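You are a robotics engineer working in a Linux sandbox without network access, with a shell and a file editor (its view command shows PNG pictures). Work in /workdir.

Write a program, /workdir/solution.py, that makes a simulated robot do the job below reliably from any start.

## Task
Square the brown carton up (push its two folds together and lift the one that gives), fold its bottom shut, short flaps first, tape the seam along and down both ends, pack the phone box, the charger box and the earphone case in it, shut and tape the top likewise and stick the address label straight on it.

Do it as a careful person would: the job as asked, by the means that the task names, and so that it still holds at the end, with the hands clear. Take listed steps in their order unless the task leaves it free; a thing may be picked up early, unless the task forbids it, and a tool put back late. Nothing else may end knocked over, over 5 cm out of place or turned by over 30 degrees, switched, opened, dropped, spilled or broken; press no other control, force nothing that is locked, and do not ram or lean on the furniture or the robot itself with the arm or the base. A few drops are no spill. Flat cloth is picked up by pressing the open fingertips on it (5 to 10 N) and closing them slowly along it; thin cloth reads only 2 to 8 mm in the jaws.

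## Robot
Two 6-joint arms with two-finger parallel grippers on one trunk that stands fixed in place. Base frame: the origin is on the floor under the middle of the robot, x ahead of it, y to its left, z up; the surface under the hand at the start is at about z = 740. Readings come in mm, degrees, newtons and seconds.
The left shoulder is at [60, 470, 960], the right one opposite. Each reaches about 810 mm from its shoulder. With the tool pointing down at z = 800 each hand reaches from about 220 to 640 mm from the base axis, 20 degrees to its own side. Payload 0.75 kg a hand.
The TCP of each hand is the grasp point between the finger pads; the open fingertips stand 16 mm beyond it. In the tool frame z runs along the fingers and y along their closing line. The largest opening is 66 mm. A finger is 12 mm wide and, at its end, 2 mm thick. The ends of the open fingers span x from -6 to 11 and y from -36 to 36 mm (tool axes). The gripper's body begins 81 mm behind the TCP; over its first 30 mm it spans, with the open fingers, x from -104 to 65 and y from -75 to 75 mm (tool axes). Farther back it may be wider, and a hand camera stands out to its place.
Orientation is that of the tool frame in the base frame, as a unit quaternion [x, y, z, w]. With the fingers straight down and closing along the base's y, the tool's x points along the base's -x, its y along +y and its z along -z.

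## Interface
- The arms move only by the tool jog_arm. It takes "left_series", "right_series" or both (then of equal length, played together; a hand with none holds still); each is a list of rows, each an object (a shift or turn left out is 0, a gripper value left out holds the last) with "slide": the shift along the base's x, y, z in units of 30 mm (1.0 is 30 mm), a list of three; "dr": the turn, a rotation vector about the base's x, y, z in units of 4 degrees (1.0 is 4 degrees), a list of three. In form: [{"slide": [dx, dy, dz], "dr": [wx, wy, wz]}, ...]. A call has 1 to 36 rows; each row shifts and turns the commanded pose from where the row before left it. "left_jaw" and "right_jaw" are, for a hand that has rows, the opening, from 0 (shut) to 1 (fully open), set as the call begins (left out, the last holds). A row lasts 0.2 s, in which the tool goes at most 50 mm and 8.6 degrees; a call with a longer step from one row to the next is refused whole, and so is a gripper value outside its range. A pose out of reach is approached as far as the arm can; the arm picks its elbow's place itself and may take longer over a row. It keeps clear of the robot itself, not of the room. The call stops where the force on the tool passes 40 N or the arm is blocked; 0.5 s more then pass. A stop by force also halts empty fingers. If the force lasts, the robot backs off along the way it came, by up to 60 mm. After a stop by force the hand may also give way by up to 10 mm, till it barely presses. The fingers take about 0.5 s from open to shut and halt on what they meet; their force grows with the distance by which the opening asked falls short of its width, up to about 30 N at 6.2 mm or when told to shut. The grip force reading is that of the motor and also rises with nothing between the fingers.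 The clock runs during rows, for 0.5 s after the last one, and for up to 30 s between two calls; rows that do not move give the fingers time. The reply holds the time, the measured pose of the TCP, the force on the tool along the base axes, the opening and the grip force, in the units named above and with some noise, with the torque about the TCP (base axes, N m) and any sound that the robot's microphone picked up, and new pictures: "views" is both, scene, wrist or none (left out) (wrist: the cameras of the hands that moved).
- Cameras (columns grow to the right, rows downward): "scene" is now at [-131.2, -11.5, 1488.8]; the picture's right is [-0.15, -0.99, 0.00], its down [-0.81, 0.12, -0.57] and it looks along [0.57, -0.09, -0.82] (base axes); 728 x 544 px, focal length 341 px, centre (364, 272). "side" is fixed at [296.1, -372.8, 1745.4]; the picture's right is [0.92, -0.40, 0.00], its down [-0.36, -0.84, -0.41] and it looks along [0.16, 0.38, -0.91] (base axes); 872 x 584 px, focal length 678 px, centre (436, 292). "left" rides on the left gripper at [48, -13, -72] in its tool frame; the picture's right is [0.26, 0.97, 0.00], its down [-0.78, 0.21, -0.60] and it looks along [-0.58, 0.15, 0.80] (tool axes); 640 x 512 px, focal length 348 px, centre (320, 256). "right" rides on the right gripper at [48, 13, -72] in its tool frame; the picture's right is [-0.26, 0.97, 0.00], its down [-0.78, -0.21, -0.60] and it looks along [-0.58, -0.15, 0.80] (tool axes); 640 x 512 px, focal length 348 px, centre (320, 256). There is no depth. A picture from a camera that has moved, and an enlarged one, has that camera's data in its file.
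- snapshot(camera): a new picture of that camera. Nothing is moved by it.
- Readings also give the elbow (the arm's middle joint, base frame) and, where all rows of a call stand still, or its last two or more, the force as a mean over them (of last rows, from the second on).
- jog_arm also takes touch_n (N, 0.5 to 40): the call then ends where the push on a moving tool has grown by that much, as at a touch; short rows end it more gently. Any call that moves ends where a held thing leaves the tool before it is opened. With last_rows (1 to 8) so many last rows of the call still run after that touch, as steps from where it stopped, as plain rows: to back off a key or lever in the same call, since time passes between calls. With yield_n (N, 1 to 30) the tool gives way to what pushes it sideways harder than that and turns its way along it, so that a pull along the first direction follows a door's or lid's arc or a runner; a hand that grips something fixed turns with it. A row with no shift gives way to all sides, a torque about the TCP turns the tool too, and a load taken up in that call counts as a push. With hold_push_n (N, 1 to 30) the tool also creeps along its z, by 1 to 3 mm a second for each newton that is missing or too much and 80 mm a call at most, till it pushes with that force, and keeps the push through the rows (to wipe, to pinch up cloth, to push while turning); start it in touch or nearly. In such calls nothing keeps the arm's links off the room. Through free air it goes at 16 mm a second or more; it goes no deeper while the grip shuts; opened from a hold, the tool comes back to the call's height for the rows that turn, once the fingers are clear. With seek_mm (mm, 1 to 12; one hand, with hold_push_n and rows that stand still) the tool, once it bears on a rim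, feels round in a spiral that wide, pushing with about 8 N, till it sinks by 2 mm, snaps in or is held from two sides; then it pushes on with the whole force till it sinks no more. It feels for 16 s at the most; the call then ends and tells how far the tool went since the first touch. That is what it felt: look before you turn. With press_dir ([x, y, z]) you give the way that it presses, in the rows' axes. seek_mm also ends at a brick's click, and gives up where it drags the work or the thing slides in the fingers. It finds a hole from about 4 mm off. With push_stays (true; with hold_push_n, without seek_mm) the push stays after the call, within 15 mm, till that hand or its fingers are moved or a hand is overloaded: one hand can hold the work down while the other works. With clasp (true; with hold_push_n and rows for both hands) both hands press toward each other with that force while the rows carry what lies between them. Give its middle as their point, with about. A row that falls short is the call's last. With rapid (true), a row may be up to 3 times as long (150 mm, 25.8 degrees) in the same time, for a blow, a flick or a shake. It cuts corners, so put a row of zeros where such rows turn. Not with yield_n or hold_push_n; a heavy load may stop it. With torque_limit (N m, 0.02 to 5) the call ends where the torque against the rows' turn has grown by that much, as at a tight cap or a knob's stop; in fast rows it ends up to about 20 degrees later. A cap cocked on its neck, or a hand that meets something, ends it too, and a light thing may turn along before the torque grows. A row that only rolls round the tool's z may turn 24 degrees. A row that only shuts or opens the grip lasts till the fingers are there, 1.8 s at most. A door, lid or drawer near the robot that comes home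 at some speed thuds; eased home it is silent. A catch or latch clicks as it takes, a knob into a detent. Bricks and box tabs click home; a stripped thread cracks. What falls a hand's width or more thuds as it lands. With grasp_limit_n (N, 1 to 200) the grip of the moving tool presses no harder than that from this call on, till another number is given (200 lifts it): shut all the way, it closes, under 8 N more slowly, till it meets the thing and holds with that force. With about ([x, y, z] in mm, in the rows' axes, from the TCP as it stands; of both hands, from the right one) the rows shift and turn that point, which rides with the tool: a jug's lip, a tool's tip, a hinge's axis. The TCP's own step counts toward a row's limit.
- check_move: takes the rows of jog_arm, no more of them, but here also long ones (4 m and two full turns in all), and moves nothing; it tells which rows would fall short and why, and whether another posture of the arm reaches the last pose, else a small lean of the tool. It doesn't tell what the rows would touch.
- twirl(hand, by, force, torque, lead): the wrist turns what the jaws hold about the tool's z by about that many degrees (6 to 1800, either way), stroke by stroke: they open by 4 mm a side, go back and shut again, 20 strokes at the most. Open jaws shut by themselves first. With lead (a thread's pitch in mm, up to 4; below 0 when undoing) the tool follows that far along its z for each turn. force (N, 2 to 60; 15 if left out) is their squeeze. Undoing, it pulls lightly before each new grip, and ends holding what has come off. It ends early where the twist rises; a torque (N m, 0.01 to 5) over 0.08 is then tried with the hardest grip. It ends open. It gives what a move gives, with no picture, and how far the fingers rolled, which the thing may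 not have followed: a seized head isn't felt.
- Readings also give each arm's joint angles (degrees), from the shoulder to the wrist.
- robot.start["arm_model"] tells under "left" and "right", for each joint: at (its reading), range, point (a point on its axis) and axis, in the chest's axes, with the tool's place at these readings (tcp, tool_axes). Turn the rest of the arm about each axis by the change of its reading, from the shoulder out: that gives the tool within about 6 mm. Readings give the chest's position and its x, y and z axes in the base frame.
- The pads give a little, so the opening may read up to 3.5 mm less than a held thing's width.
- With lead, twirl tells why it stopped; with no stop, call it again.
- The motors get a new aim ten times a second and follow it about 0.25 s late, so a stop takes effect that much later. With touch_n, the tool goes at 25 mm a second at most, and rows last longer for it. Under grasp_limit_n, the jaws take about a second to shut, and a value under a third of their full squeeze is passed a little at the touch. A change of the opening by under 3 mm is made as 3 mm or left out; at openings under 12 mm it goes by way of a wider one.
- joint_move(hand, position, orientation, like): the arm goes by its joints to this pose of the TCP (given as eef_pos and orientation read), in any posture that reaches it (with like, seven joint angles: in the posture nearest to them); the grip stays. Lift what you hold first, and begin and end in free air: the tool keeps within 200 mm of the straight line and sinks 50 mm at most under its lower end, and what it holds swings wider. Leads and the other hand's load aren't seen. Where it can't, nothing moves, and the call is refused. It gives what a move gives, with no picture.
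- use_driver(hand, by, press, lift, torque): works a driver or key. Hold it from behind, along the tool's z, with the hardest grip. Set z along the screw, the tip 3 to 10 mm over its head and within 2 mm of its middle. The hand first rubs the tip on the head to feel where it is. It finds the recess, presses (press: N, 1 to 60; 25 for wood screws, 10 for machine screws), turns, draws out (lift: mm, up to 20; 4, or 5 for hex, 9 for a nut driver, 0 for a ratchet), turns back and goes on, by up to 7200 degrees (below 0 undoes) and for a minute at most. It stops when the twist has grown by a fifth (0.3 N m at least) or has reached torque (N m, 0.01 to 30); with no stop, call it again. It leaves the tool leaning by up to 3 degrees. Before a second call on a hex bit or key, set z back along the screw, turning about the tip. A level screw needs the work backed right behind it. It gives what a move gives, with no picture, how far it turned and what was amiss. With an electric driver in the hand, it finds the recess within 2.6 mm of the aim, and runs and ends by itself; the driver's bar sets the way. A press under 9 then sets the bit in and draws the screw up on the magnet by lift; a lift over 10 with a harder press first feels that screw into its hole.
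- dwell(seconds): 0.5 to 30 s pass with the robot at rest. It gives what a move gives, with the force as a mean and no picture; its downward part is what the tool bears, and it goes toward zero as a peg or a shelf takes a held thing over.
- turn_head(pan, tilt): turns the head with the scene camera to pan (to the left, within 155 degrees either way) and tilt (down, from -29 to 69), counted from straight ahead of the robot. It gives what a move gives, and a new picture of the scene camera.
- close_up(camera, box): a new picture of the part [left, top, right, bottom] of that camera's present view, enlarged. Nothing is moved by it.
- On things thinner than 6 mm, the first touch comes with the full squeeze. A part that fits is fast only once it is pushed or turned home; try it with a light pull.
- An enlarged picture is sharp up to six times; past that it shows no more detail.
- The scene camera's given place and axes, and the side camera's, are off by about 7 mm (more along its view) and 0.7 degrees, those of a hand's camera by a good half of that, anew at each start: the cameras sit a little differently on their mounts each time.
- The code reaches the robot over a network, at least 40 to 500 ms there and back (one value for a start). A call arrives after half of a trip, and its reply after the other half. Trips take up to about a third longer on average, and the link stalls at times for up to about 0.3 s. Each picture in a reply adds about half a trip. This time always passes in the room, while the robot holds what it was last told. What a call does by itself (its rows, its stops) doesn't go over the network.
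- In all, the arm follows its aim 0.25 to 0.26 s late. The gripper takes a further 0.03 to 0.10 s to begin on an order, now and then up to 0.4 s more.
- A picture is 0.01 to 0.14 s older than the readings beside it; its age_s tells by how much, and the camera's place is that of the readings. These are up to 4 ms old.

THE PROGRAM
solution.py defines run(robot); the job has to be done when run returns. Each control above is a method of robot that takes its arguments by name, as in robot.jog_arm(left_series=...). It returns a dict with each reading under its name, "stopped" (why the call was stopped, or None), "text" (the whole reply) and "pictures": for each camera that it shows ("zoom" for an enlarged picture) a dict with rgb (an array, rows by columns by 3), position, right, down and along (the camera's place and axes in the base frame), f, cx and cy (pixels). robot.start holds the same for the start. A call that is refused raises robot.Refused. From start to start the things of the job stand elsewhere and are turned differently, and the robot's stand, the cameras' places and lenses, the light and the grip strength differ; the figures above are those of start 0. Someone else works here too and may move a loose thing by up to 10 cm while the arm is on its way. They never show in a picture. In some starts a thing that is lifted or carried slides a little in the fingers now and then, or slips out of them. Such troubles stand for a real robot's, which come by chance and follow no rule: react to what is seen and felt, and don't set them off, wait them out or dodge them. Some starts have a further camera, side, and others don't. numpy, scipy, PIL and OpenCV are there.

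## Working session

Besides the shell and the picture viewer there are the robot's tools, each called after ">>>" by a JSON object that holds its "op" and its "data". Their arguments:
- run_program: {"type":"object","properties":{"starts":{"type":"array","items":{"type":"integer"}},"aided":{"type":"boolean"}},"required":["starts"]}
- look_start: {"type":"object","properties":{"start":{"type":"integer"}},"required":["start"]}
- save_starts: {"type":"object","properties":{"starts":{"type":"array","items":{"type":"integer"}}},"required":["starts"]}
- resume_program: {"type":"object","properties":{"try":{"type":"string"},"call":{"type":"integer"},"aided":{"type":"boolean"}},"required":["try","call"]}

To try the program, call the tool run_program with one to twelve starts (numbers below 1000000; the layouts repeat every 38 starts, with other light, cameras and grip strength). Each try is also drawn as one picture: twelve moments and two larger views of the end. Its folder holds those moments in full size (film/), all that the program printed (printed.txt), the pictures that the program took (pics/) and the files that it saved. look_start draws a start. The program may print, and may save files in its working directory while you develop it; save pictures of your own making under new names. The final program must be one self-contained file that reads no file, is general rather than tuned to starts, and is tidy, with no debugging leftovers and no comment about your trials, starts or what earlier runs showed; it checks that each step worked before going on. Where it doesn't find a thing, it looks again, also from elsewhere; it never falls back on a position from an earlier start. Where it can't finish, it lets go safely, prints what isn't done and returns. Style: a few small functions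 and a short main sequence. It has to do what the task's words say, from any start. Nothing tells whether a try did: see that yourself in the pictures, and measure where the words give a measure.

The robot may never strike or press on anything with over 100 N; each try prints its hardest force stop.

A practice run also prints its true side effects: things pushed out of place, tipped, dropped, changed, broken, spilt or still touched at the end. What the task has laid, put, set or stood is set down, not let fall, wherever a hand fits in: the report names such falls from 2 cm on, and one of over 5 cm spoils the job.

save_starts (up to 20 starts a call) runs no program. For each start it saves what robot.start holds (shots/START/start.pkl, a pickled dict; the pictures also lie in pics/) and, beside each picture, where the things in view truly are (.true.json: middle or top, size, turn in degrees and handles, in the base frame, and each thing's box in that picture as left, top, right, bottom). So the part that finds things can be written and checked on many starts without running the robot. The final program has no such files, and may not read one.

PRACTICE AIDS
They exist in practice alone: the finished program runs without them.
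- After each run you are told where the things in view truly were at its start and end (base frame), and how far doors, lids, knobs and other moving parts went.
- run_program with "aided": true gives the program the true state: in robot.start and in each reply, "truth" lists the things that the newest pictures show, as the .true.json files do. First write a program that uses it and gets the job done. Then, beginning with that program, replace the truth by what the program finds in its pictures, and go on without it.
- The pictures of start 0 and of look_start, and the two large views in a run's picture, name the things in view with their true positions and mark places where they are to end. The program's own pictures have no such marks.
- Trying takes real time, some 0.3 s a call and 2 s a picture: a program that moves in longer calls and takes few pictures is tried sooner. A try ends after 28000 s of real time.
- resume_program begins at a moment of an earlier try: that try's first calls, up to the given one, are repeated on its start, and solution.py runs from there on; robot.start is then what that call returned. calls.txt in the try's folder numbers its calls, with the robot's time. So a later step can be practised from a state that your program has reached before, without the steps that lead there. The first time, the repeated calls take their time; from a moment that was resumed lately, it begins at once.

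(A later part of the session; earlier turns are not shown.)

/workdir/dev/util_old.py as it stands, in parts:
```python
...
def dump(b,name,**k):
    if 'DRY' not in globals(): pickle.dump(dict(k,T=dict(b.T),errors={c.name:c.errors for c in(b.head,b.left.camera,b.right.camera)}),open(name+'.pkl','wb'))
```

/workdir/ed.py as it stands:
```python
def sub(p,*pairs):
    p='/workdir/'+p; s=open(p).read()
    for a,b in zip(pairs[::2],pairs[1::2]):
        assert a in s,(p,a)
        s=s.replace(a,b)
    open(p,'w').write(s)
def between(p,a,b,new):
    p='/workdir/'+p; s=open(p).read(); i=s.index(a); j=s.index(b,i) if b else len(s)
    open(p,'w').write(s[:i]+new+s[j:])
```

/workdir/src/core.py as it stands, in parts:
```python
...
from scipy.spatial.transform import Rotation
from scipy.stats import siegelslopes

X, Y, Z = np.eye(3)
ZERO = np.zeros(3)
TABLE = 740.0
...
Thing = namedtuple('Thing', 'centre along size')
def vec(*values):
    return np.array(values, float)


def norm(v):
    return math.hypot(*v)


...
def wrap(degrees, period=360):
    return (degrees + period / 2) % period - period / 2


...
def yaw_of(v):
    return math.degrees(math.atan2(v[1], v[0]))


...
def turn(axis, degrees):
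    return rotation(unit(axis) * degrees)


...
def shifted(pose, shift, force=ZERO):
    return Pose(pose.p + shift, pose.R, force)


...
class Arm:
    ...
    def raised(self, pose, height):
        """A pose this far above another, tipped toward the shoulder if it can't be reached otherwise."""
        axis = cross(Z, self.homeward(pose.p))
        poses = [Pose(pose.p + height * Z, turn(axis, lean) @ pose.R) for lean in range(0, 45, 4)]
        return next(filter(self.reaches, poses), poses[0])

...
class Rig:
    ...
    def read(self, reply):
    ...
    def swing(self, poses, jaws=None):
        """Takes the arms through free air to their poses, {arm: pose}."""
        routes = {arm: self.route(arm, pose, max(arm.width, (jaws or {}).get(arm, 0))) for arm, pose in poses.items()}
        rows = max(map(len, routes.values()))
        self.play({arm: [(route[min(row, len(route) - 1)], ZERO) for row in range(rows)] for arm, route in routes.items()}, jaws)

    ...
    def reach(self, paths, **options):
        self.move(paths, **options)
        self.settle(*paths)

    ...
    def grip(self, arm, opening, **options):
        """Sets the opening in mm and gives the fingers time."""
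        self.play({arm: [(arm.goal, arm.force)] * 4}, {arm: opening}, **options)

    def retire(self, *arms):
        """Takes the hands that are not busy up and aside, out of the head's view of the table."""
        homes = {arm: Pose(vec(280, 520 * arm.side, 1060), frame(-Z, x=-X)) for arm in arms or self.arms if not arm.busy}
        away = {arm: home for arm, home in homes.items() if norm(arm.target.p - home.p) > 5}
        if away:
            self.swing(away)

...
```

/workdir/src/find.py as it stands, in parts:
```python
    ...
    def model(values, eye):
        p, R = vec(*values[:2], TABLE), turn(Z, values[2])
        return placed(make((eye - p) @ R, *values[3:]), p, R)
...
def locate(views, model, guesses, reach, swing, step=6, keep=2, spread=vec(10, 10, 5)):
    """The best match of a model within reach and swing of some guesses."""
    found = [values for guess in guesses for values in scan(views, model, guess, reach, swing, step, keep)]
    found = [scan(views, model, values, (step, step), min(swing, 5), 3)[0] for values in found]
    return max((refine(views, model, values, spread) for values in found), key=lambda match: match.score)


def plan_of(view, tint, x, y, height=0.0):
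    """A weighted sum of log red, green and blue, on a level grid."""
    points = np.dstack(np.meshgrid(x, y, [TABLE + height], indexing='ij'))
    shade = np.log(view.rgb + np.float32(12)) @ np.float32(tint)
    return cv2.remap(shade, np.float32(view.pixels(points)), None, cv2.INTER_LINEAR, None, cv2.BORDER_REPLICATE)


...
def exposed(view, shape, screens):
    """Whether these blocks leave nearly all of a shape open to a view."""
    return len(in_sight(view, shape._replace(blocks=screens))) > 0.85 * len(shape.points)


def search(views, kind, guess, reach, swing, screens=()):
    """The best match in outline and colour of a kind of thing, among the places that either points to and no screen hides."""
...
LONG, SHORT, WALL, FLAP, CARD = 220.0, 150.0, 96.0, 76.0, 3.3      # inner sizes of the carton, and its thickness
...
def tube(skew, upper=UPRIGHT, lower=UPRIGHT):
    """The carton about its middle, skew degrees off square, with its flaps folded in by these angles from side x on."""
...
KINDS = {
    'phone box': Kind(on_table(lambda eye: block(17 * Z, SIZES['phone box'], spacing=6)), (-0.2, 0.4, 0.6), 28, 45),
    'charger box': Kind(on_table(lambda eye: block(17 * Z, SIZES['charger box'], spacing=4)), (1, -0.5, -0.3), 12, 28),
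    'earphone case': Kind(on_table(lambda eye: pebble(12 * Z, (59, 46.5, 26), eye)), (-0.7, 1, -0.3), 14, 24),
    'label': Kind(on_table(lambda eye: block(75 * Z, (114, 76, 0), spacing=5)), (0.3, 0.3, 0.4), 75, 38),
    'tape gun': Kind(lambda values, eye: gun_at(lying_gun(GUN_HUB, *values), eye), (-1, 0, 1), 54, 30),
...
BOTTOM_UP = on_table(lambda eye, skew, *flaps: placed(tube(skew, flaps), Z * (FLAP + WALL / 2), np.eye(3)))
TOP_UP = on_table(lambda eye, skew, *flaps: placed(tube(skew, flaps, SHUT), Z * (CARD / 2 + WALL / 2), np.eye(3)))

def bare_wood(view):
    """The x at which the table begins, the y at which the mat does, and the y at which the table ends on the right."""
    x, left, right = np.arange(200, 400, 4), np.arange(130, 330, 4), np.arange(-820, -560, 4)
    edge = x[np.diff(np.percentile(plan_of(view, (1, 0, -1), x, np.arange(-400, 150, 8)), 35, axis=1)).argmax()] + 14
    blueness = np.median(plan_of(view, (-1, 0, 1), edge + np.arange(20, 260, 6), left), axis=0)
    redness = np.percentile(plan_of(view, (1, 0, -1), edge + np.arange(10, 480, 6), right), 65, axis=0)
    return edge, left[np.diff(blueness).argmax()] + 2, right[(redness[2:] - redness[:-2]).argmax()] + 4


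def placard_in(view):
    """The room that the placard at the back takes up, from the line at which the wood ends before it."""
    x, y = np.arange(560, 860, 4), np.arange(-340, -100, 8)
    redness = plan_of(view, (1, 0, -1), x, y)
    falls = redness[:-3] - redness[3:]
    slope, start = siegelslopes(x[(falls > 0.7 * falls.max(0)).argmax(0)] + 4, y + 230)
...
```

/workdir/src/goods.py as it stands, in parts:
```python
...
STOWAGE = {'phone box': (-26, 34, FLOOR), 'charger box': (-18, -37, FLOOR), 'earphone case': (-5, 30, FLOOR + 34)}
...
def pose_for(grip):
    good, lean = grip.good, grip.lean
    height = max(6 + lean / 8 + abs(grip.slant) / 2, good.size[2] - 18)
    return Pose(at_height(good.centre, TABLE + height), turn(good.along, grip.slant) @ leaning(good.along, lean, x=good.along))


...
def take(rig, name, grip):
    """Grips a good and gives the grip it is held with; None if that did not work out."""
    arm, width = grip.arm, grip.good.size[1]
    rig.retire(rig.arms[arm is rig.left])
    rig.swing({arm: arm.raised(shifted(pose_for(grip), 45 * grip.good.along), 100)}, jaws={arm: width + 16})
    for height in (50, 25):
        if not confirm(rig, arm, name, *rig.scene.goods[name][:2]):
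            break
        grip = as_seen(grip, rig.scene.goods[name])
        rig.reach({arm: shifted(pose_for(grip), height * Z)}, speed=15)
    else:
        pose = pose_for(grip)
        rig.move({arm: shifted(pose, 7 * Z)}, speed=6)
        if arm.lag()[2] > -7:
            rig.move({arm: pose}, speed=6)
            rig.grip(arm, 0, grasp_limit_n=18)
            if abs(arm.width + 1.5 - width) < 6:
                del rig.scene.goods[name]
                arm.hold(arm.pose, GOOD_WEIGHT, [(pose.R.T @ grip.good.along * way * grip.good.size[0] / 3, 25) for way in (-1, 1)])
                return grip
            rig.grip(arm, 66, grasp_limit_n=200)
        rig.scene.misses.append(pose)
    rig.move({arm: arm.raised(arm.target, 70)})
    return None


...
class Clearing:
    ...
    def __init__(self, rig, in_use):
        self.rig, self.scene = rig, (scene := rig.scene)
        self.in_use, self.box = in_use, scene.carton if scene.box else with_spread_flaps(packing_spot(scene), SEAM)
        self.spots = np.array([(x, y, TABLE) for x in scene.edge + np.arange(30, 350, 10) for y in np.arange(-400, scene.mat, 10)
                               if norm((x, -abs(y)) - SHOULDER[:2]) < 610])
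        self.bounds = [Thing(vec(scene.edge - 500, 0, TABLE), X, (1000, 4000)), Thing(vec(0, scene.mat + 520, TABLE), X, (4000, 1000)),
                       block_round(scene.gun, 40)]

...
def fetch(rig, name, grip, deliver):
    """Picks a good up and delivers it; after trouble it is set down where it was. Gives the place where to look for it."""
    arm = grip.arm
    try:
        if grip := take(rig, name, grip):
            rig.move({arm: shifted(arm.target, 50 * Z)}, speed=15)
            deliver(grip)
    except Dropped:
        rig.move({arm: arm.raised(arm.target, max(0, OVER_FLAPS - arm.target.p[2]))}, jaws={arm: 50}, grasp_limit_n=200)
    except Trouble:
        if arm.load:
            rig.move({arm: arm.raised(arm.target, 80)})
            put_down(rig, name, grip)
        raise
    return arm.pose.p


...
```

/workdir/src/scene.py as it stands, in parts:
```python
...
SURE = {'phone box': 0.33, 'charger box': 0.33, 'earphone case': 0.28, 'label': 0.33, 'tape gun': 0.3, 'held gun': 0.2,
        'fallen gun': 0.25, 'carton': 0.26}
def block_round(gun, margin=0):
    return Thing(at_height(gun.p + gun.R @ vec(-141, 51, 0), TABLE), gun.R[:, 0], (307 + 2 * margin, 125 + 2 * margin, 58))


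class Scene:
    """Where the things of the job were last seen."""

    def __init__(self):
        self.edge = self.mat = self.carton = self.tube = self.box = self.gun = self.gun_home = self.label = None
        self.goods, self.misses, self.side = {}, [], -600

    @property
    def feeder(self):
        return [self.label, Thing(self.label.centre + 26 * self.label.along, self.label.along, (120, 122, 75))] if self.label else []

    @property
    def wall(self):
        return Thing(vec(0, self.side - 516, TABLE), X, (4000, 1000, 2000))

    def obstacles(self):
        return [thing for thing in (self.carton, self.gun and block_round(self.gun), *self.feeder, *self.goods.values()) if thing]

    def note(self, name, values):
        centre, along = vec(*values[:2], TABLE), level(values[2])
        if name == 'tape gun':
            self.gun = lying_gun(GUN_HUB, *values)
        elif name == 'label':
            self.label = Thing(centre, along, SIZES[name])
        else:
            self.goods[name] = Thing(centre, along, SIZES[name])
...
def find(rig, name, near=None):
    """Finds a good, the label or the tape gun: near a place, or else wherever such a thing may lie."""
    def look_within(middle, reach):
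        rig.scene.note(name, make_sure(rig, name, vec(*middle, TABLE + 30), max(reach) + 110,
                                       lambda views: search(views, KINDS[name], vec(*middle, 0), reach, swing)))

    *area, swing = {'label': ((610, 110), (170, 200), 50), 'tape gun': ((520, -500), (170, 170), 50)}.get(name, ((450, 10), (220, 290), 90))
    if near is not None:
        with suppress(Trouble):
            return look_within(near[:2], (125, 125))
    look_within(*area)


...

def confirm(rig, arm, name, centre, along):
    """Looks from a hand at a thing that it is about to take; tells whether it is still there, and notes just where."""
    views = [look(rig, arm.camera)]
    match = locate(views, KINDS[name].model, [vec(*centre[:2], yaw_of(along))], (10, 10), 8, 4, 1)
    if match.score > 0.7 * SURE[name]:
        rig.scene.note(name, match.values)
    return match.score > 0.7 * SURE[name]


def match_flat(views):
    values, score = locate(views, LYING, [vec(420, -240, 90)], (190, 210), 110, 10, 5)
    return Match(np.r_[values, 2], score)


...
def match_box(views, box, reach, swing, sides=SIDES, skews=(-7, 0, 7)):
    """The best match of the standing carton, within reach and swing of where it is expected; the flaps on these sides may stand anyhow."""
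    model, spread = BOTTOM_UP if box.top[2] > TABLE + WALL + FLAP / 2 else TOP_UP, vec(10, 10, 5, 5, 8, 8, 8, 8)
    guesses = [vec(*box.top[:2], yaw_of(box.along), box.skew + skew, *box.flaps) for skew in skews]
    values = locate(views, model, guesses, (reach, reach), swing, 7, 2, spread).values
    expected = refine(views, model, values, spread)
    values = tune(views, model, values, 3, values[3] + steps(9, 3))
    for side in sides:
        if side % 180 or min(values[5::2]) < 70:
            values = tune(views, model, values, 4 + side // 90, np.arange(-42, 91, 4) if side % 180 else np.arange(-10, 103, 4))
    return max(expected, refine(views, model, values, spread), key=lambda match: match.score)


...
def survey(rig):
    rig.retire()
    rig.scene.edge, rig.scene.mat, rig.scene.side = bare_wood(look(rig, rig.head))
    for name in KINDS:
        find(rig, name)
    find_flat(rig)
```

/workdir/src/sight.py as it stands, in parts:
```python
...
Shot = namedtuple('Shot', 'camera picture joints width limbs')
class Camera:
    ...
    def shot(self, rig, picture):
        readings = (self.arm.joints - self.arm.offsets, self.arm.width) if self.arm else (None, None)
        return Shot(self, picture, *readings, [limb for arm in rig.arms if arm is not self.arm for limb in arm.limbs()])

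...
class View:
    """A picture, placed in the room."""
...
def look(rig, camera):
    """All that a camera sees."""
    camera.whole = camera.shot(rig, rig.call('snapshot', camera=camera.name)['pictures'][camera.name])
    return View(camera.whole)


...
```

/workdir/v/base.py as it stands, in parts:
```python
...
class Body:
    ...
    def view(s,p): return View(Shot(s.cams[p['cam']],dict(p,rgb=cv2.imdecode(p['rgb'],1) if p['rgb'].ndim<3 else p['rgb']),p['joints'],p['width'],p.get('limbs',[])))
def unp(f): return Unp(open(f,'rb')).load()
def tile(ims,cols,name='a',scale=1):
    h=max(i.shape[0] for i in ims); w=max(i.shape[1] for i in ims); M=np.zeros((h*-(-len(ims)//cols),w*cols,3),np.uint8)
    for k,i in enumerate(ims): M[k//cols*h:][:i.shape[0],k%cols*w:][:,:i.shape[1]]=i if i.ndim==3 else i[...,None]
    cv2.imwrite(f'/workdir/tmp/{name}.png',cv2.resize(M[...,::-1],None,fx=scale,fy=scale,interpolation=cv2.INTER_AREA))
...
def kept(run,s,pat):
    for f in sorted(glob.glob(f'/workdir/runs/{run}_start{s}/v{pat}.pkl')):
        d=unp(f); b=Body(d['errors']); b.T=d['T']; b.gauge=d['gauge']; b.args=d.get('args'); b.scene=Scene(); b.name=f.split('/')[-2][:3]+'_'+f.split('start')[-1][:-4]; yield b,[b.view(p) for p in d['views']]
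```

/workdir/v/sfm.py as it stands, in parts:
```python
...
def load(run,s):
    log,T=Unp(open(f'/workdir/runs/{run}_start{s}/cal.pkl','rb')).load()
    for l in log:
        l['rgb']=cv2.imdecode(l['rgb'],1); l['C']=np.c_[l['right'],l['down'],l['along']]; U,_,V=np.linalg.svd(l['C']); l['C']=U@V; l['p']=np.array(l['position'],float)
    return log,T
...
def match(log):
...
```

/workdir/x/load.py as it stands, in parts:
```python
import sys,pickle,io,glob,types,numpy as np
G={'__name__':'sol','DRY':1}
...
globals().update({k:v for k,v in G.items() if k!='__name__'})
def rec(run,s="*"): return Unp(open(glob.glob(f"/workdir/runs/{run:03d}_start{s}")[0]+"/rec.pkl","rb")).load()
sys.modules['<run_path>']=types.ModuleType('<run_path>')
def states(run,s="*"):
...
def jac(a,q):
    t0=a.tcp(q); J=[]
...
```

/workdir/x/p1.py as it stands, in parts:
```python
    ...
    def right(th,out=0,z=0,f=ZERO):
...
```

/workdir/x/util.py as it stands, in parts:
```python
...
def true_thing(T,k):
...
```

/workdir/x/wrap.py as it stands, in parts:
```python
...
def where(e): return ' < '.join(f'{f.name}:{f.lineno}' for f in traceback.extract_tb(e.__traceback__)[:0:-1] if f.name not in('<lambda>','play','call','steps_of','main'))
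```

View /workdir/tmp/a.png

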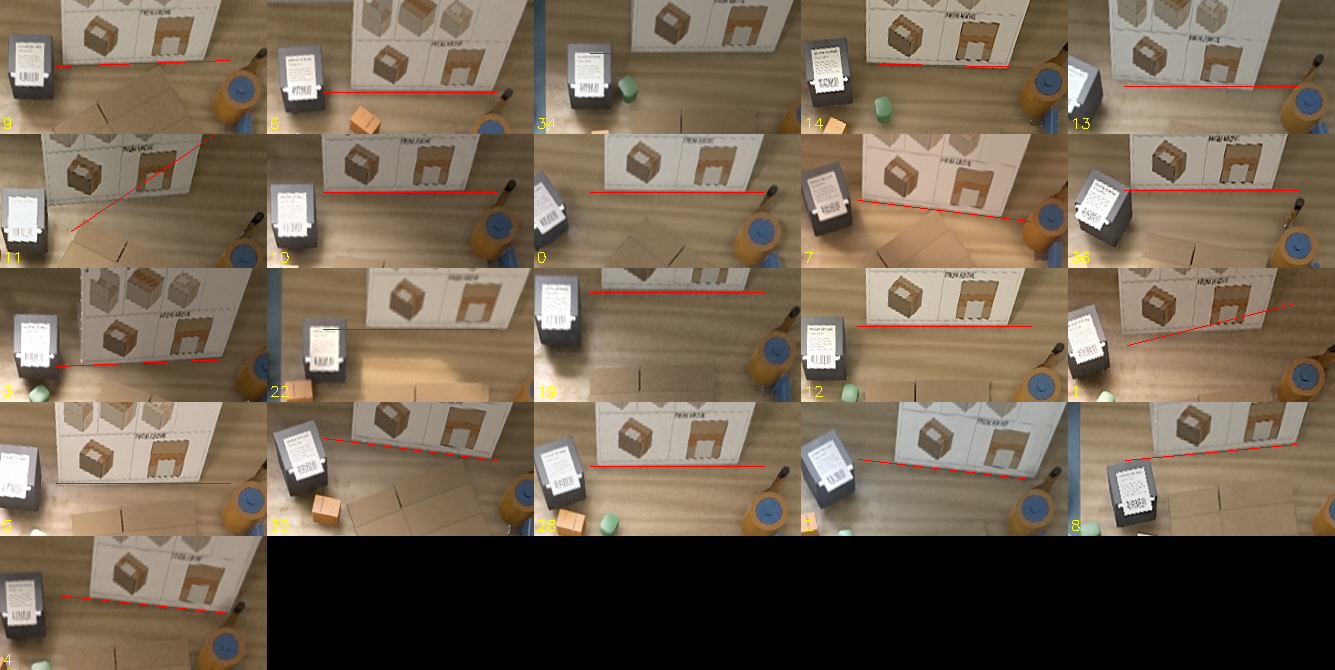

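```bash
cd /workdir && cat > tmp/e.py <<'E'
from ed import *
sub('src/core.py','from scipy.stats import siegelslopes\n','')
s=open('src/find.py').read(); s=s[:s.index('def bare_wood')]+'''def bare_wood(view):
    """Where the bare table ends: in x at its front and at the placard, in y at the mat and on the right."""
    def steepest_rise(x, y, percentile, span):
        """Along x or y, whichever runs in steps of 4 mm, the place where the red of the wood sets in most sharply."""
        plan = plan_of(view, (1, 0, -1), x, y)
        places, plan = (x, plan) if abs(x[1] - x[0]) == 4 else (y, plan.T)
        redness = np.percentile(plan, percentile, axis=1)
        return (places[span:] + places[:-span])[(redness[span:] - redness[:-span]).argmax()] / 2

    front = steepest_rise(np.arange(200, 400, 4), np.arange(-400, 150, 8), 35, 1) + 12
    return (front, steepest_rise(np.arange(860, 560, -4), np.arange(-340, -100, 8), 20, 6),
            steepest_rise(front + np.arange(20, 260, 6), np.arange(326, 126, -4), 50, 1),
            steepest_rise(front + np.arange(10, 480, 6), np.arange(-820, -560, 4), 65, 2))
'''
open('src/find.py','w').write(s)
E
python3 - <<'E'
exec(open('/workdir/v/base.py').read())
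import os,pickle
V={}
for d in sorted(glob.glob('runs/1[23][0-9]_start*'))[::-1]:
    s=int(d.split('start')[1])
    fs=[f for f in sorted(glob.glob(d+'/pics/0[3-9]*_scene.png'))]
    if s in V or not fs or not os.path.exists(d+'/log.txt') or '== 0 ' not in open(d+'/log.txt').read(): continue
    pk=sorted(glob.glob(d+'/v*box.pkl')+glob.glob(d+'/v*tube.pkl'))
    if not pk: continue
    u=unp(pk[0]); b=Body(u['errors']); st=states(int(d[5:8]),s); w=st[max(st)]['head'].whole.picture
    v=View(Shot(b.head,dict(w,rgb=cv2.imread(fs[0])[...,::-1].copy()),None,None,[])); V[s]=(u['errors'],dict(v.shot.picture,cam='scene',joints=None,width=None),bare_wood(v))
pickle.dump(V,open('tmp/heads.pkl','wb'))
E
PYTHONPATH=. python3 tmp/e.py; python3 - <<'E'
exec(open('/workdir/v/base.py').read())
for s,(e,p,old) in sorted(pickle.load(open('tmp/heads.pkl','rb')).items()): print(s,*old,np.round(bare_wood(Body(e).view(p))),end=' | ')
E
```

```text
0 242 256 -644 [ 242.  728.  256. -644.] | 1 246 172 -632 [ 246.  704.  172. -632.] | 2 234 264 -636 [ 234.  696.  264. -636.] | 3 238 216 -684 [ 238.  616.  216. -684.] | 4 238 268 -632 [ 238.  696.  268. -632.] | 5 234 188 -632 [ 234.  660.  188. -632.] | 6 234 264 -632 [ 234.  624.  264. -632.] | 7 238 264 -628 [ 238.  668.  264. -628.] | 8 286 164 -736 [ 286.  744.  164. -736.] | 9 238 260 -636 [ 238.  708.  260. -636.] | 10 238 268 -628 [ 238.  724.  268. -628.] | 11 234 132 -636 [ 234.  712.  132. -636.] | 12 238 260 -636 [ 238.  724.  260. -636.] | 13 234 264 -636 [ 234.  632.  264. -636.] | 14 282 212 -692 [ 282.  704.  212. -692.] | 19 334 280 -644 [ 334.  832.  280. -644.] | 22 230 164 -736 [ 230.  716.  164. -736.] | 28 238 264 -632 [ 238.  708.  264. -632.] | 34 246 168 -736 [ 246.  740.  168. -736.] | 35 290 216 -676 [ 290.  756.  216.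 -676.] | 36 242 264 -632 [ 242.  732.  264. -632.] | 
```

```bash
cd /workdir && python3 - <<'E'
exec(open('/workdir/v/base.py').read())
ims=[]
for s,(e,p,old) in sorted(pickle.load(open('tmp/heads.pkl','rb')).items()):
    v=Body(e).view(p); y=np.arange(326,126,-12); pl=plan_of(v,(1,0,-1),old[0]+np.arange(20,260,6),y)
    if s in(0,1,3,5,7,11,19,2,13): print(s,old[1],np.round(100*np.median(pl,axis=0)).astype(int)); ims.append(v.rgb[150:450,0:400])
tile(ims,5,scale=.7)
E
```

```text
0 256 [-37 -36 -37 -37 -33 -37   1  37  37  39  41  39  40  43  49  50  33]
1 172 [-17 -16 -17 -16 -16  -7  23  23  23  26  31  30  28  49  35  41  42]
2 264 [-51 -51 -51 -51 -51 -23  27  27  25  26  25  25  25  22  23  23  23]
3 216 [-13 -16 -16 -17 -16 -16 -18 -18 -17 -16   0   0   0   0   1   0   1]
5 188 [-24 -23 -24 -24 -24 -17  11  12  11  13  13  13  32  25  21  22  23]
7 264 [-17 -17 -18 -14 -18  10  59  57  55  42  32  29  34  52  54  55  57]
11 132 [-27 -27 -26 -26 -25 -21  22  20  21  24  27  25   4  -1  -2   3   1]
13 264 [-40 -40 -40 -40 -39 -30  26  27  33  35  27  24  22  21  22  23  24]
19 280 [-33 -33 -34 -33  -8  -8  15  15  16  29  19  14  15  16  16  20  23]
```

View /workdir/tmp/a.png

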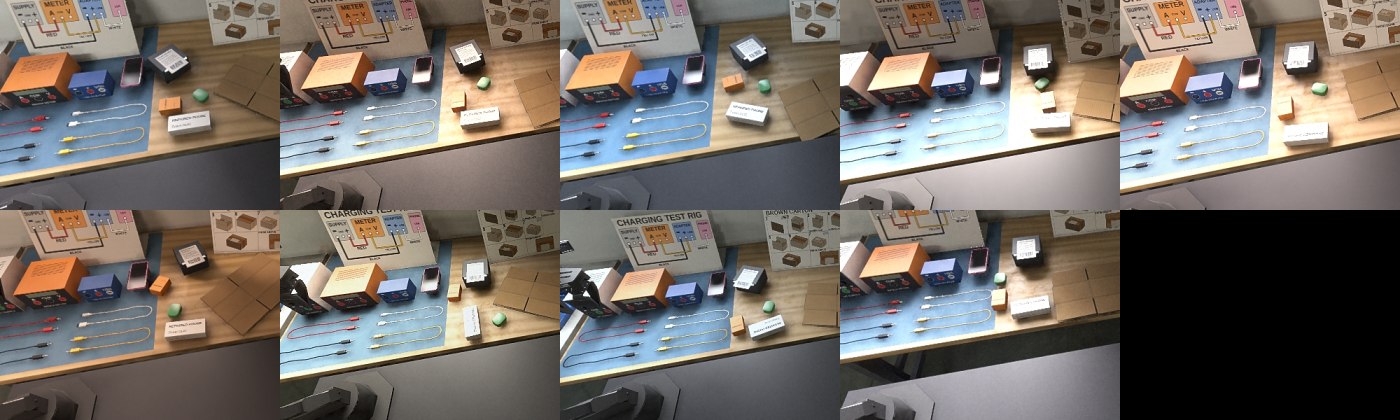

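```bash
cd /workdir && cat > tmp/e.py <<'E'
from ed import *
sub('src/find.py','np.arange(326, 126, -4), 50, 1)','np.arange(330, 126, -4), 50, 3)')
sub('src/scene.py','''        self.goods, self.misses, self.side = {}, [], -600
''','''        self.goods, self.misses, self.side, self.back = {}, [], -600, 700
''','''    def obstacles(self):
''','''    @property
    def placard(self):
        return Thing(vec(self.back + 200, -260, TABLE), X, (400, 480, 100))

    def screens(self):
        """The blocks that may hide a thing on the table, or whose print may be taken for one."""
        blocks = [(self.placard.centre + 50 * Z, np.eye(3), np.divide(self.placard.size, 2))]
        return blocks + (model_of(self.box)(values_of(self.box), ZERO).blocks if self.box else [])

    def obstacles(self):
''','''class Scene:
''','''def model_of(box):
    return BOTTOM_UP if box.top[2] > TABLE + WALL + FLAP / 2 else TOP_UP


def values_of(box):
    return vec(*box.top[:2], yaw_of(box.along), box.skew, *box.flaps)


class Scene:
''','''    model, spread = BOTTOM_UP if box.top[2] > TABLE + WALL + FLAP / 2 else TOP_UP, vec(10, 10, 5, 5, 8, 8, 8, 8)
    guesses = [vec(*box.top[:2], yaw_of(box.along), box.skew + skew, *box.flaps) for skew in skews]
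''','''    model, spread = model_of(box), vec(10, 10, 5, 5, 8, 8, 8, 8)
    guesses = [values_of(box._replace(skew=box.skew + skew)) for skew in skews]
''','''vec(*middle, 0), reach, swing)))''','''vec(*middle, 0), reach, swing, screens)))''',
'''    *area, swing = {''','''    screens = rig.scene.screens() if name in STOWAGE else ()
    *area, swing = {''',
'''    rig.scene.edge, rig.scene.mat, rig.scene.side =''','''    rig.scene.edge, rig.scene.back, rig.scene.mat, rig.scene.side =''')
between('src/scene.py','def confirm(','def match_flat','''def confirm(rig, arm, name, centre, along):
    """Looks from a hand at a thing that it is about to take; tells whether it is still there, and notes just where."""
    guesses = [vec(*centre[:2], yaw_of(along) + yaw) for yaw in (0, 90)]
    values, score = locate([look(rig, arm.camera)], KINDS[name].model, guesses, (32, 32), 12, 4, 1)
    there = score > 0.7 * SURE[name] and norm(values[:2] - centre[:2]) < 22
    if there:
        rig.scene.note(name, values)
    return there


''')
sub('src/goods.py','''                       block_round(scene.gun, 40)]''','''                       block_round(scene.gun, 40), scene.placard._replace(centre=scene.placard.centre - 15 * X)]''',
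'''    arm, width = grip.arm, grip.good.size[1]
    rig.retire(rig.arms[arm is rig.left])
    rig.swing({arm: arm.raised(shifted(pose_for(grip), 45 * grip.good.along), 100)}, jaws={arm: width + 16})
''','''    arm = grip.arm
    rig.retire(rig.arms[arm is rig.left])
    rig.swing({arm: arm.raised(shifted(pose_for(grip), 45 * grip.good.along), 100)}, jaws={arm: grip.good.size[1] + 16})
''','''        rig.reach({arm: shifted(pose_for(grip), height * Z)}, speed=15)
''','''        rig.reach({arm: shifted(pose_for(grip), height * Z)}, speed=15, jaws={arm: grip.good.size[1] + 16})
''','''abs(arm.width + 1.5 - width) < 6''','''abs(arm.width + 1.5 - grip.good.size[1]) < 6''')
E
PYTHONPATH=. python3 tmp/e.py; cat > v/cf.py <<'E'
exec(open('/workdir/v/base.py').read())
import os
NM={'phon':'phone box','char':'charger box','earp':'earphone case','tape':'tape gun','labe':'label'}; S={}
for d in sorted(glob.glob('runs/13[45]_start*'))[int(sys.argv[1])::2]:
    for b,vs in kept(d[5:8],d.split('start')[1],'*_c[a-z]*'):
        k=NM[b.name[-4:]]; G['look']=lambda *a:vs[0]; rec=[]
        old=G['locate']; G['locate']=lambda *a,**kw:(rec.append(old(*a,**kw)),rec[-1])[1]
        r=G['confirm'](b,b.left,k,*b.args); G['locate']=old; m=rec[0]
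        g=true_thing(b.T,k); c=g.centre+b.gauge
        if k=='tape gun': c=c+turn(Z,yaw_of(g.along))@vec(141.5-105.2,-50.5+59.7,0)
        e=np.r_[m.values[:2]-c[:2],wrap(m.values[2]-yaw_of(g.along),180)]; ok=bool(abs(e[:2]).max()<9 and abs(e[2])<8)
        S.setdefault((k[:4],ok,bool(r)),[]).append(round(m.score*100))
        if ok!=r and not('start11' in d): print(b.name,r,e.round(),round(m.score*100),(m.values[:2]-b.args[0][:2]).round())
for k in sorted(S): print(k,len(S[k]),sorted(S[k])[:8])
E
(python3 v/cf.py 0 > tmp/o0.txt & python3 v/cf.py 1 > tmp/o1.txt; wait); cat tmp/o0.txt tmp/o1.txt;  python3 - <<'E'
exec(open('/workdir/v/base.py').read())
for s,(e,p,old) in sorted(pickle.load(open('tmp/heads.pkl','rb')).items()): print(s,bare_wood(Body(e).view(p))[2],end=' | ')
E
```

```text
134_19/v206_ctape True [-11.  -3.  -1.] 41 [-5.  1.]
134_19/v469_ctape True [-11.  -3.  -2.] 41 [-6.  1.]
0 252.0 | 1 264.0 | 2 264.0 | 3 216.0 | 4 268.0 | 5 192.0 | 6 264.0 | 7 264.0 | 8 164.0 | 9 264.0 | 10 268.0 | 11 260.0 | 12 260.0 | 13 264.0 | 14 208.0 | 19 284.0 | 22 160.0 | 28 264.0 | 34 164.0 | 35 216.0 | 36 264.0 | Traceback (most recent call last):
  File "/workdir/v/cf.py", line 8, in <module>
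    r=G['confirm'](b,b.left,k,*b.args); G['locate']=old; m=rec[0]
TypeError: Value after * must be an iterable, not NoneType
Traceback (most recent call last):
  File "/workdir/v/cf.py", line 8, in <module>
    r=G['confirm'](b,b.left,k,*b.args); G['locate']=old; m=rec[0]
TypeError: Value after * must be an iterable, not NoneType
```

```bash
cd /workdir && sed -i 's/np.arange(330, 126, -4), 50, 3)/np.arange(334, 126, -4), 50, 5)/' src/find.py && sed -i "s/'\*_c\[a-z\]\*'/'*_c????'/" v/cf.py && (python3 v/cf.py 0 > tmp/o0.txt & python3 v/cf.py 1 > tmp/o1.txt; wait); cat tmp/o0.txt tmp/o1.txt;  python3 - <<'E'
exec(open('/workdir/v/base.py').read())
for s,(e,p,old) in sorted(pickle.load(open('tmp/heads.pkl','rb')).items()): print(s,bare_wood(Body(e).view(p))[2],end=' | ')
E
```

```text
134_19/v206_ctape True [-11.  -3.  -1.] 41 [-5.  1.]
134_19/v469_ctape True [-11.  -3.  -2.] 41 [-6.  1.]
135_0/v232_ctape True [-18.  -4.  -2.] 42 [ 0. -1.]
135_0/v508_ctape True [-17.  -5.  -2.] 41 [ 1. -1.]
135_14/v059_cphon True [12. 16. -1.] 40 [12. 16.]
('char', True, True) 18 [25, 30, 32, 34, 34, 39, 39, 40]
('earp', False, False) 2 [10, 12]
('earp', True, True) 61 [32, 33, 33, 33, 35, 36, 37, 37]
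('labe', False, False) 1 [34]
('labe', True, True) 5 [38, 41, 43, 48, 59]
('phon', False, False) 1 [29]
('phon', False, True) 1 [40]
('phon', True, True) 28 [29, 31, 32, 34, 35, 35, 37, 37]
('tape', False, True) 4 [41, 41, 41, 42]
('tape', True, True) 17 [31, 31, 32, 38, 39, 39, 40, 41]
134_34/v064_cphon True [  1. -60.  -0.] 26 [1. 2.]
135_13/v322_cphon True [ 115. -135.   82.] 24 [15.  2.]
135_13/v338_cphon True [  94. -127.   70.] 25 [12.  3.]
135_13/v344_cphon True [ 115. -135.   82.] 25 [16.  2.]
135_13/v355_cphon True [ 140. -137.   83.] 23 [16.  2.]
('char', True, True) 18 [35, 36, 36, 37, 37, 39, 39, 42]
('earp', False, False) 1 [9]
('earp', True, True) 23 [31, 36, 36, 39, 40, 40, 43, 43]
('labe', True, True) 6 [37, 43, 44, 48, 57, 59]
('phon', False, False) 5 [18, 21, 22, 24, 31]
('phon', False, True) 5 [23, 24, 25, 25, 26]
('phon', True, True) 22 [33, 33, 33, 39, 41, 42, 43, 43]
('tape', True, True) 16 [38, 38, 39, 39, 39, 39, 39, 39]
0 252.0 | 1 260.0 | 2 264.0 | 3 216.0 | 4 268.0 | 5 260.0 | 6 264.0 | 7 264.0 | 8 164.0 | 9 264.0 | 10 268.0 | 11 264.0 | 12 260.0 | 13 260.0 | 14 208.0 | 19 272.0 | 22 160.0 | 28 268.0 | 34 164.0 | 35 220.0 | 36 264.0 | 
```

```bash
cd /workdir && sed -i "s/if ok!=r and not('start11' in d)/if (not ok or not r) and 'tape' not in k/" v/cf.py && (python3 v/cf.py 0 > tmp/o0.txt & python3 v/cf.py 1 > tmp/o1.txt; wait); cat tmp/o0.txt tmp/o1.txt | grep '^13' | grep -v '^135_13' | while read n r; do run=${n%%_*}; s=${n#*_}; s=${s%%/*}; c=${n#*/v}; c=${c%%_*}; echo "$n $r  OLD: $(grep -E "^0*$((10#$c)) confirm" runs/${run}_start$s/log.txt)"; done
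```

```text
134_19/v542_clabe False [21. 10. 89.] 34 [19. 14.]  OLD: 542 confirm labe l True [2 -8 -1] 32
134_3/v437_cearp False [89. 47. 85.] 12 [29.  8.]  OLD: 437 confirm earp l False [60 39 3] 5
134_36/v063_cphon False [ -0. -23.   1.] 29 [26. 23.]  OLD: 63 confirm phon l False [-26 -46 0] 7
135_11/v562_cearp False [-15.  42.  81.] 10 [27. -1.]  OLD: 562 confirm earp l False [-43 43 84] 5
135_14/v059_cphon True [12. 16. -1.] 40 [12. 16.]  OLD: 59 confirm phon l True [2 -1 -1] 56
134_12/v354_cphon False [ 0. 28.  0.] 31 [ 0. 28.]  OLD: 354 confirm phon l True [2 1 0] 43
134_12/v412_cearp False [  9. 122.  15.] 9 [ 9. 22.]  OLD: 412 confirm earp l False [0 100 -2] 3
134_34/v064_cphon True [  1. -60.  -0.] 26 [1. 2.]  OLD: 64 confirm phon l True [1 -60 0] 26
```

```bash
cd /workdir && cat > tmp/e.py <<'E'
from ed import *
between('src/scene.py','def confirm(','def match_flat','''def confirm(rig, arm, name, centre, along):
    """Looks from a hand at a thing that it is about to take; tells whether it is still there, and notes just where."""
    views, guess = [look(rig, arm.camera)], vec(*centre[:2], yaw_of(along))
    values, score = max(locate(views, KINDS[name].model, [guess], (10, 10), 8, 4, 1),
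                        search(views, KINDS[name], guess, (70, 70), 90 if name in STOWAGE else 20), key=lambda match: match.score)
    there = score > 0.7 * SURE[name] and norm(values[:2] - centre[:2]) < 22
    if there:
        rig.scene.note(name, values)
    return there


''')
sub('v/cf.py',"""        old=G['locate']; G['locate']=lambda *a,**kw:(rec.append(old(*a,**kw)),rec[-1])[1]
        r=G['confirm'](b,b.left,k,*b.args); G['locate']=old; m=rec[0]""","""        G['max']=lambda *a,**kw:(rec.append(max(*a,**kw)),rec[-1])[1]
        t0=time.time(); r=G['confirm'](b,b.left,k,*b.args); m=[x for x in rec if type(x).__name__=='Match'][-1]; S.setdefault(('t',),[]).append(round(time.time()-t0))""")
E
PYTHONPATH=. python3 tmp/e.py; (python3 v/cf.py 0 > tmp/o0.txt & python3 v/cf.py 1 > tmp/o1.txt; wait); cat tmp/o0.txt tmp/o1.txt
```

```text
134_1/v455_cchar False [-43.  15.  90.] 35 [-42.  14.]
134_19/v362_cearp True [ 7. -2. -8.] 36 [2. 1.]
134_3/v096_cchar False [132.  96.  20.] 36 [133.  96.]
134_3/v437_cearp False [ 0. -0. -2.] 42 [-60. -39.]
134_36/v063_cphon False [-0.  3.  1.] 39 [26. 49.]
135_11/v562_cearp False [ 2. -6. -6.] 35 [ 45. -49.]
('char', False, False) 2 [35, 36]
('char', True, True) 16 [26, 30, 34, 39, 40, 40, 40, 46]
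('earp', False, True) 1 [36]
('earp', True, False) 2 [35, 42]
('earp', True, True) 60 [35, 35, 35, 36, 36, 37, 38, 38]
('labe', True, True) 6 [33, 38, 41, 46, 48, 59]
('phon', True, False) 1 [39]
('phon', True, True) 29 [29, 32, 33, 34, 35, 36, 37, 38]
('t',) 138 [1, 1, 2, 2, 2, 2, 2, 2]
('tape', False, True) 4 [41, 42, 42, 42]
('tape', True, True) 17 [32, 32, 32, 38, 39, 40, 40, 41]
134_12/v359_cphon False [-120.  -16.  -37.] 39 [-122.  -17.]
134_12/v412_cearp False [  8. 202.  43.] 11 [  8. 102.]
134_34/v064_cphon False [-0. -2.  0.] 45 [ 0. 60.]
135_13/v322_cphon False [ 37. -66.  83.] 30 [-63.  71.]
135_13/v327_cphon False [ 43. -70.  89.] 21 [-43.  61.]
135_13/v333_cphon False [ 84. -72.  83.] 28 [-14.  64.]
135_13/v338_cphon False [ 85. -28.  -3.] 31 [  3. 102.]
135_13/v344_cphon False [ 80. -71.  83.] 31 [-18.  65.]
135_13/v349_cphon False [103. -31.  -0.] 31 [ -7. 103.]
135_13/v355_cphon False [102. -73.  83.] 30 [-22.  65.]
135_13/v360_cphon False [ 234. -153.   74.] 25 [ 95. -18.]
135_34/v088_cchar False [135. 121.  22.] 47 [133. 121.]
('char', False, False) 1 [47]
('char', True, True) 17 [35, 36, 36, 38, 39, 39, 39, 43]
('earp', False, False) 1 [11]
('earp', True, True) 23 [32, 36, 37, 39, 41, 41, 43, 44]
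('labe', True, True) 6 [37, 43, 44, 48, 57, 59]
('phon', False, False) 9 [21, 25, 28, 30, 30, 31, 31, 31]
('phon', True, False) 1 [45]
('phon', True, True) 22 [33, 34, 39, 41, 42, 43, 43, 44]
('t',) 96 [2, 2, 2, 2, 2, 2, 2, 2]
('tape', True, True) 16 [38, 38, 38, 39, 39, 40, 40, 40]
```

```bash
cd /workdir && cat > tmp/e.py <<'E'
from ed import *
between('src/scene.py','def confirm(','def match_flat','''def confirm(rig, arm, name, centre, along):
    """Looks from a hand at a thing that it is about to take; tells whether it is still there, and notes just where."""
    views, guess = [look(rig, arm.camera)], vec(*centre[:2], yaw_of(along))
    options = [(guess, 10, 8), (guess, 80, 0)] + [(guess + 90 * Z, 14, 8)] * (name == 'earphone case')
    values, score = max((locate(views, KINDS[name].model, [guess], (reach, reach), swing, 4) for guess, reach, swing in options),
                        key=lambda match: match.score)
    there = score > 0.7 * SURE[name] and norm(values[:2] - centre[:2]) < 22
    if there:
        rig.scene.note(name, values)
    return there


''')
E
PYTHONPATH=. python3 tmp/e.py; (python3 v/cf.py 0 > tmp/o0.txt & python3 v/cf.py 1 > tmp/o1.txt; wait); cat tmp/o0.txt tmp/o1.txt | grep -v '^135_13'
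```

```text
134_19/v362_cearp True [ 7. -2. -9.] 34 [1. 0.]
134_3/v437_cearp False [ 0. -0. -1.] 42 [-60. -40.]
134_36/v063_cphon False [-0.  3.  1.] 39 [26. 49.]
135_11/v562_cearp False [ 10.  -8. -88.] 34 [ 52. -51.]
('char', True, True) 18 [25, 30, 32, 34, 34, 39, 39, 40]
('earp', False, False) 1 [34]
('earp', False, True) 1 [34]
('earp', True, False) 1 [42]
('earp', True, True) 60 [33, 35, 35, 36, 36, 36, 36, 37]
('labe', True, True) 6 [33, 38, 41, 43, 48, 59]
('phon', True, False) 1 [39]
('phon', True, True) 29 [29, 32, 32, 34, 35, 35, 37, 37]
('t',) 138 [1, 1, 1, 1, 1, 1, 1, 1]
('tape', False, True) 4 [41, 41, 41, 42]
('tape', True, True) 17 [32, 32, 32, 38, 39, 39, 40, 41]
134_12/v412_cearp False [-26. 160.  -1.] 13 [-26.  60.]
134_34/v064_cphon False [-0. -2.  0.] 45 [ 0. 60.]
('char', True, True) 18 [35, 36, 36, 37, 37, 39, 39, 43]
('earp', False, False) 1 [13]
('earp', True, True) 23 [32, 35, 36, 39, 39, 41, 43, 44]
('labe', True, True) 6 [37, 43, 44, 48, 57, 59]
('phon', False, False) 4 [26, 27, 29, 31]
('phon', False, True) 4 [25, 25, 25, 27]
('phon', True, False) 1 [45]
('phon', True, True) 23 [33, 33, 35, 39, 41, 42, 43, 43]
('t',) 96 [1, 1, 1, 1, 1, 1, 1, 1]
('tape', True, True) 16 [38, 38, 39, 39, 39, 39, 39, 40]
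```

```bash
cd /workdir && cat > v/fg.py <<'E'
exec(open('/workdir/v/base.py').read())
NM={'phon':'phone box','char':'charger box','earp':'earphone case'}; H=pickle.load(open('tmp/heads.pkl','rb'))
for d in sorted(glob.glob('runs/13[45]_start*'))[int(sys.argv[1])::2]:
    s=int(d.split('start')[1]); st=states(int(d[5:8]),s); cnt=0
    for b,vs in kept(d[5:8],s,'*_[pce][ha][oar][nrp]'):
        k=NM[b.name[-4:]]; n=int(b.name.split('/v')[1][:3]); sc=st[max(i for i in st if i<n)]['scene']; sc.back=bare_wood(Body(H[s][0]).view(H[s][1]))[1]; cnt+=1
        if cnt>7: break
        g=true_thing(b.T,k); c=g.centre+b.gauge; m=search(vs,KINDS[k],vec(*c[:2],0),(125,125),90,sc.screens())
        print(b.name,[v.shot.camera.name[0] for v in vs],np.r_[m.values[:2]-c[:2],wrap(m.values[2]-yaw_of(g.along),180)].round(),round(m.score*100),exposed(vs[-1],KINDS[k].model(vec(*c[:2],yaw_of(g.along)),vs[-1].p),sc.screens()))
E
(python3 v/fg.py 0 > tmp/o0.txt & python3 v/fg.py 1 > tmp/o1.txt; wait); cat tmp/o0.txt tmp/o1.txt
```

```text
134_19/v054_earp ['s'] [ 5. -1.  1.] 32 True
134_19/v357_earp ['s'] [ 5. -1.  1.] 41 True
134_3/v060_char ['s', 'l', 'r'] [-1. -1.  0.] 42 True
134_3/v140_earp ['s'] [-1. -2. -4.] 34 True
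134_36/v054_earp ['s'] [1. 1. 3.] 42 True
134_36/v373_earp ['s', 'l'] [-0. -0.  2.] 30 True
135_0/v054_earp ['s'] [-1. -3. -4.] 38 True
135_0/v394_earp ['l'] [-2. -1. -4.] 43 True
135_11/v363_earp ['s'] [-8.  1. 78.] 45 False
135_11/v382_earp ['s'] [-7.  0. 85.] 43 False
135_11/v393_earp ['s'] [-7.  0. 86.] 46 False
135_11/v410_earp ['s'] [-7. -0. 87.] 46 False
135_11/v419_earp ['s'] [-7. -0. 87.] 46 False
135_11/v429_earp ['s'] [-7. -0. 88.] 43 False
135_11/v444_earp ['s'] [-7. -0. 88.] 46 False
135_14/v426_char ['s'] [82. 85. 39.] 21 False
135_14/v458_earp ['r'] [-1. -1. -4.] 32 True
134_12/v383_char ['s', 'l'] [-0. -0.  0.] 40 True
134_12/v420_earp ['l'] [ -1.   7. -88.] 25 True
134_12/v425_earp ['s'] [-138.  150.  -46.] 3 False
134_22/v361_char ['s', 'l'] [ 2. -1.  1.] 36 True
135_10/v061_earp ['s', 'l', 'r'] [1. 2. 1.] 28 True
135_13/v054_earp ['s'] [-0. -1.  4.] 40 True
135_13/v080_phon ['s'] [-4. -3. -0.] 51 True
135_13/v320_phon ['s'] [94. 27. 79.] 0 False
135_13/v331_phon ['s'] [122.  78.  76.] 0 False
135_13/v342_phon ['s'] [122.  78.  76.] 0 False
135_13/v353_phon ['s'] [134.  78.  78.] 0 False
135_13/v368_phon ['r'] [-4. -4. -0.] 35 True
135_34/v054_earp ['s'] [24. -2. -1.] 29 True
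135_9/v054_earp ['s'] [-1. -0.  2.] 37 True
```

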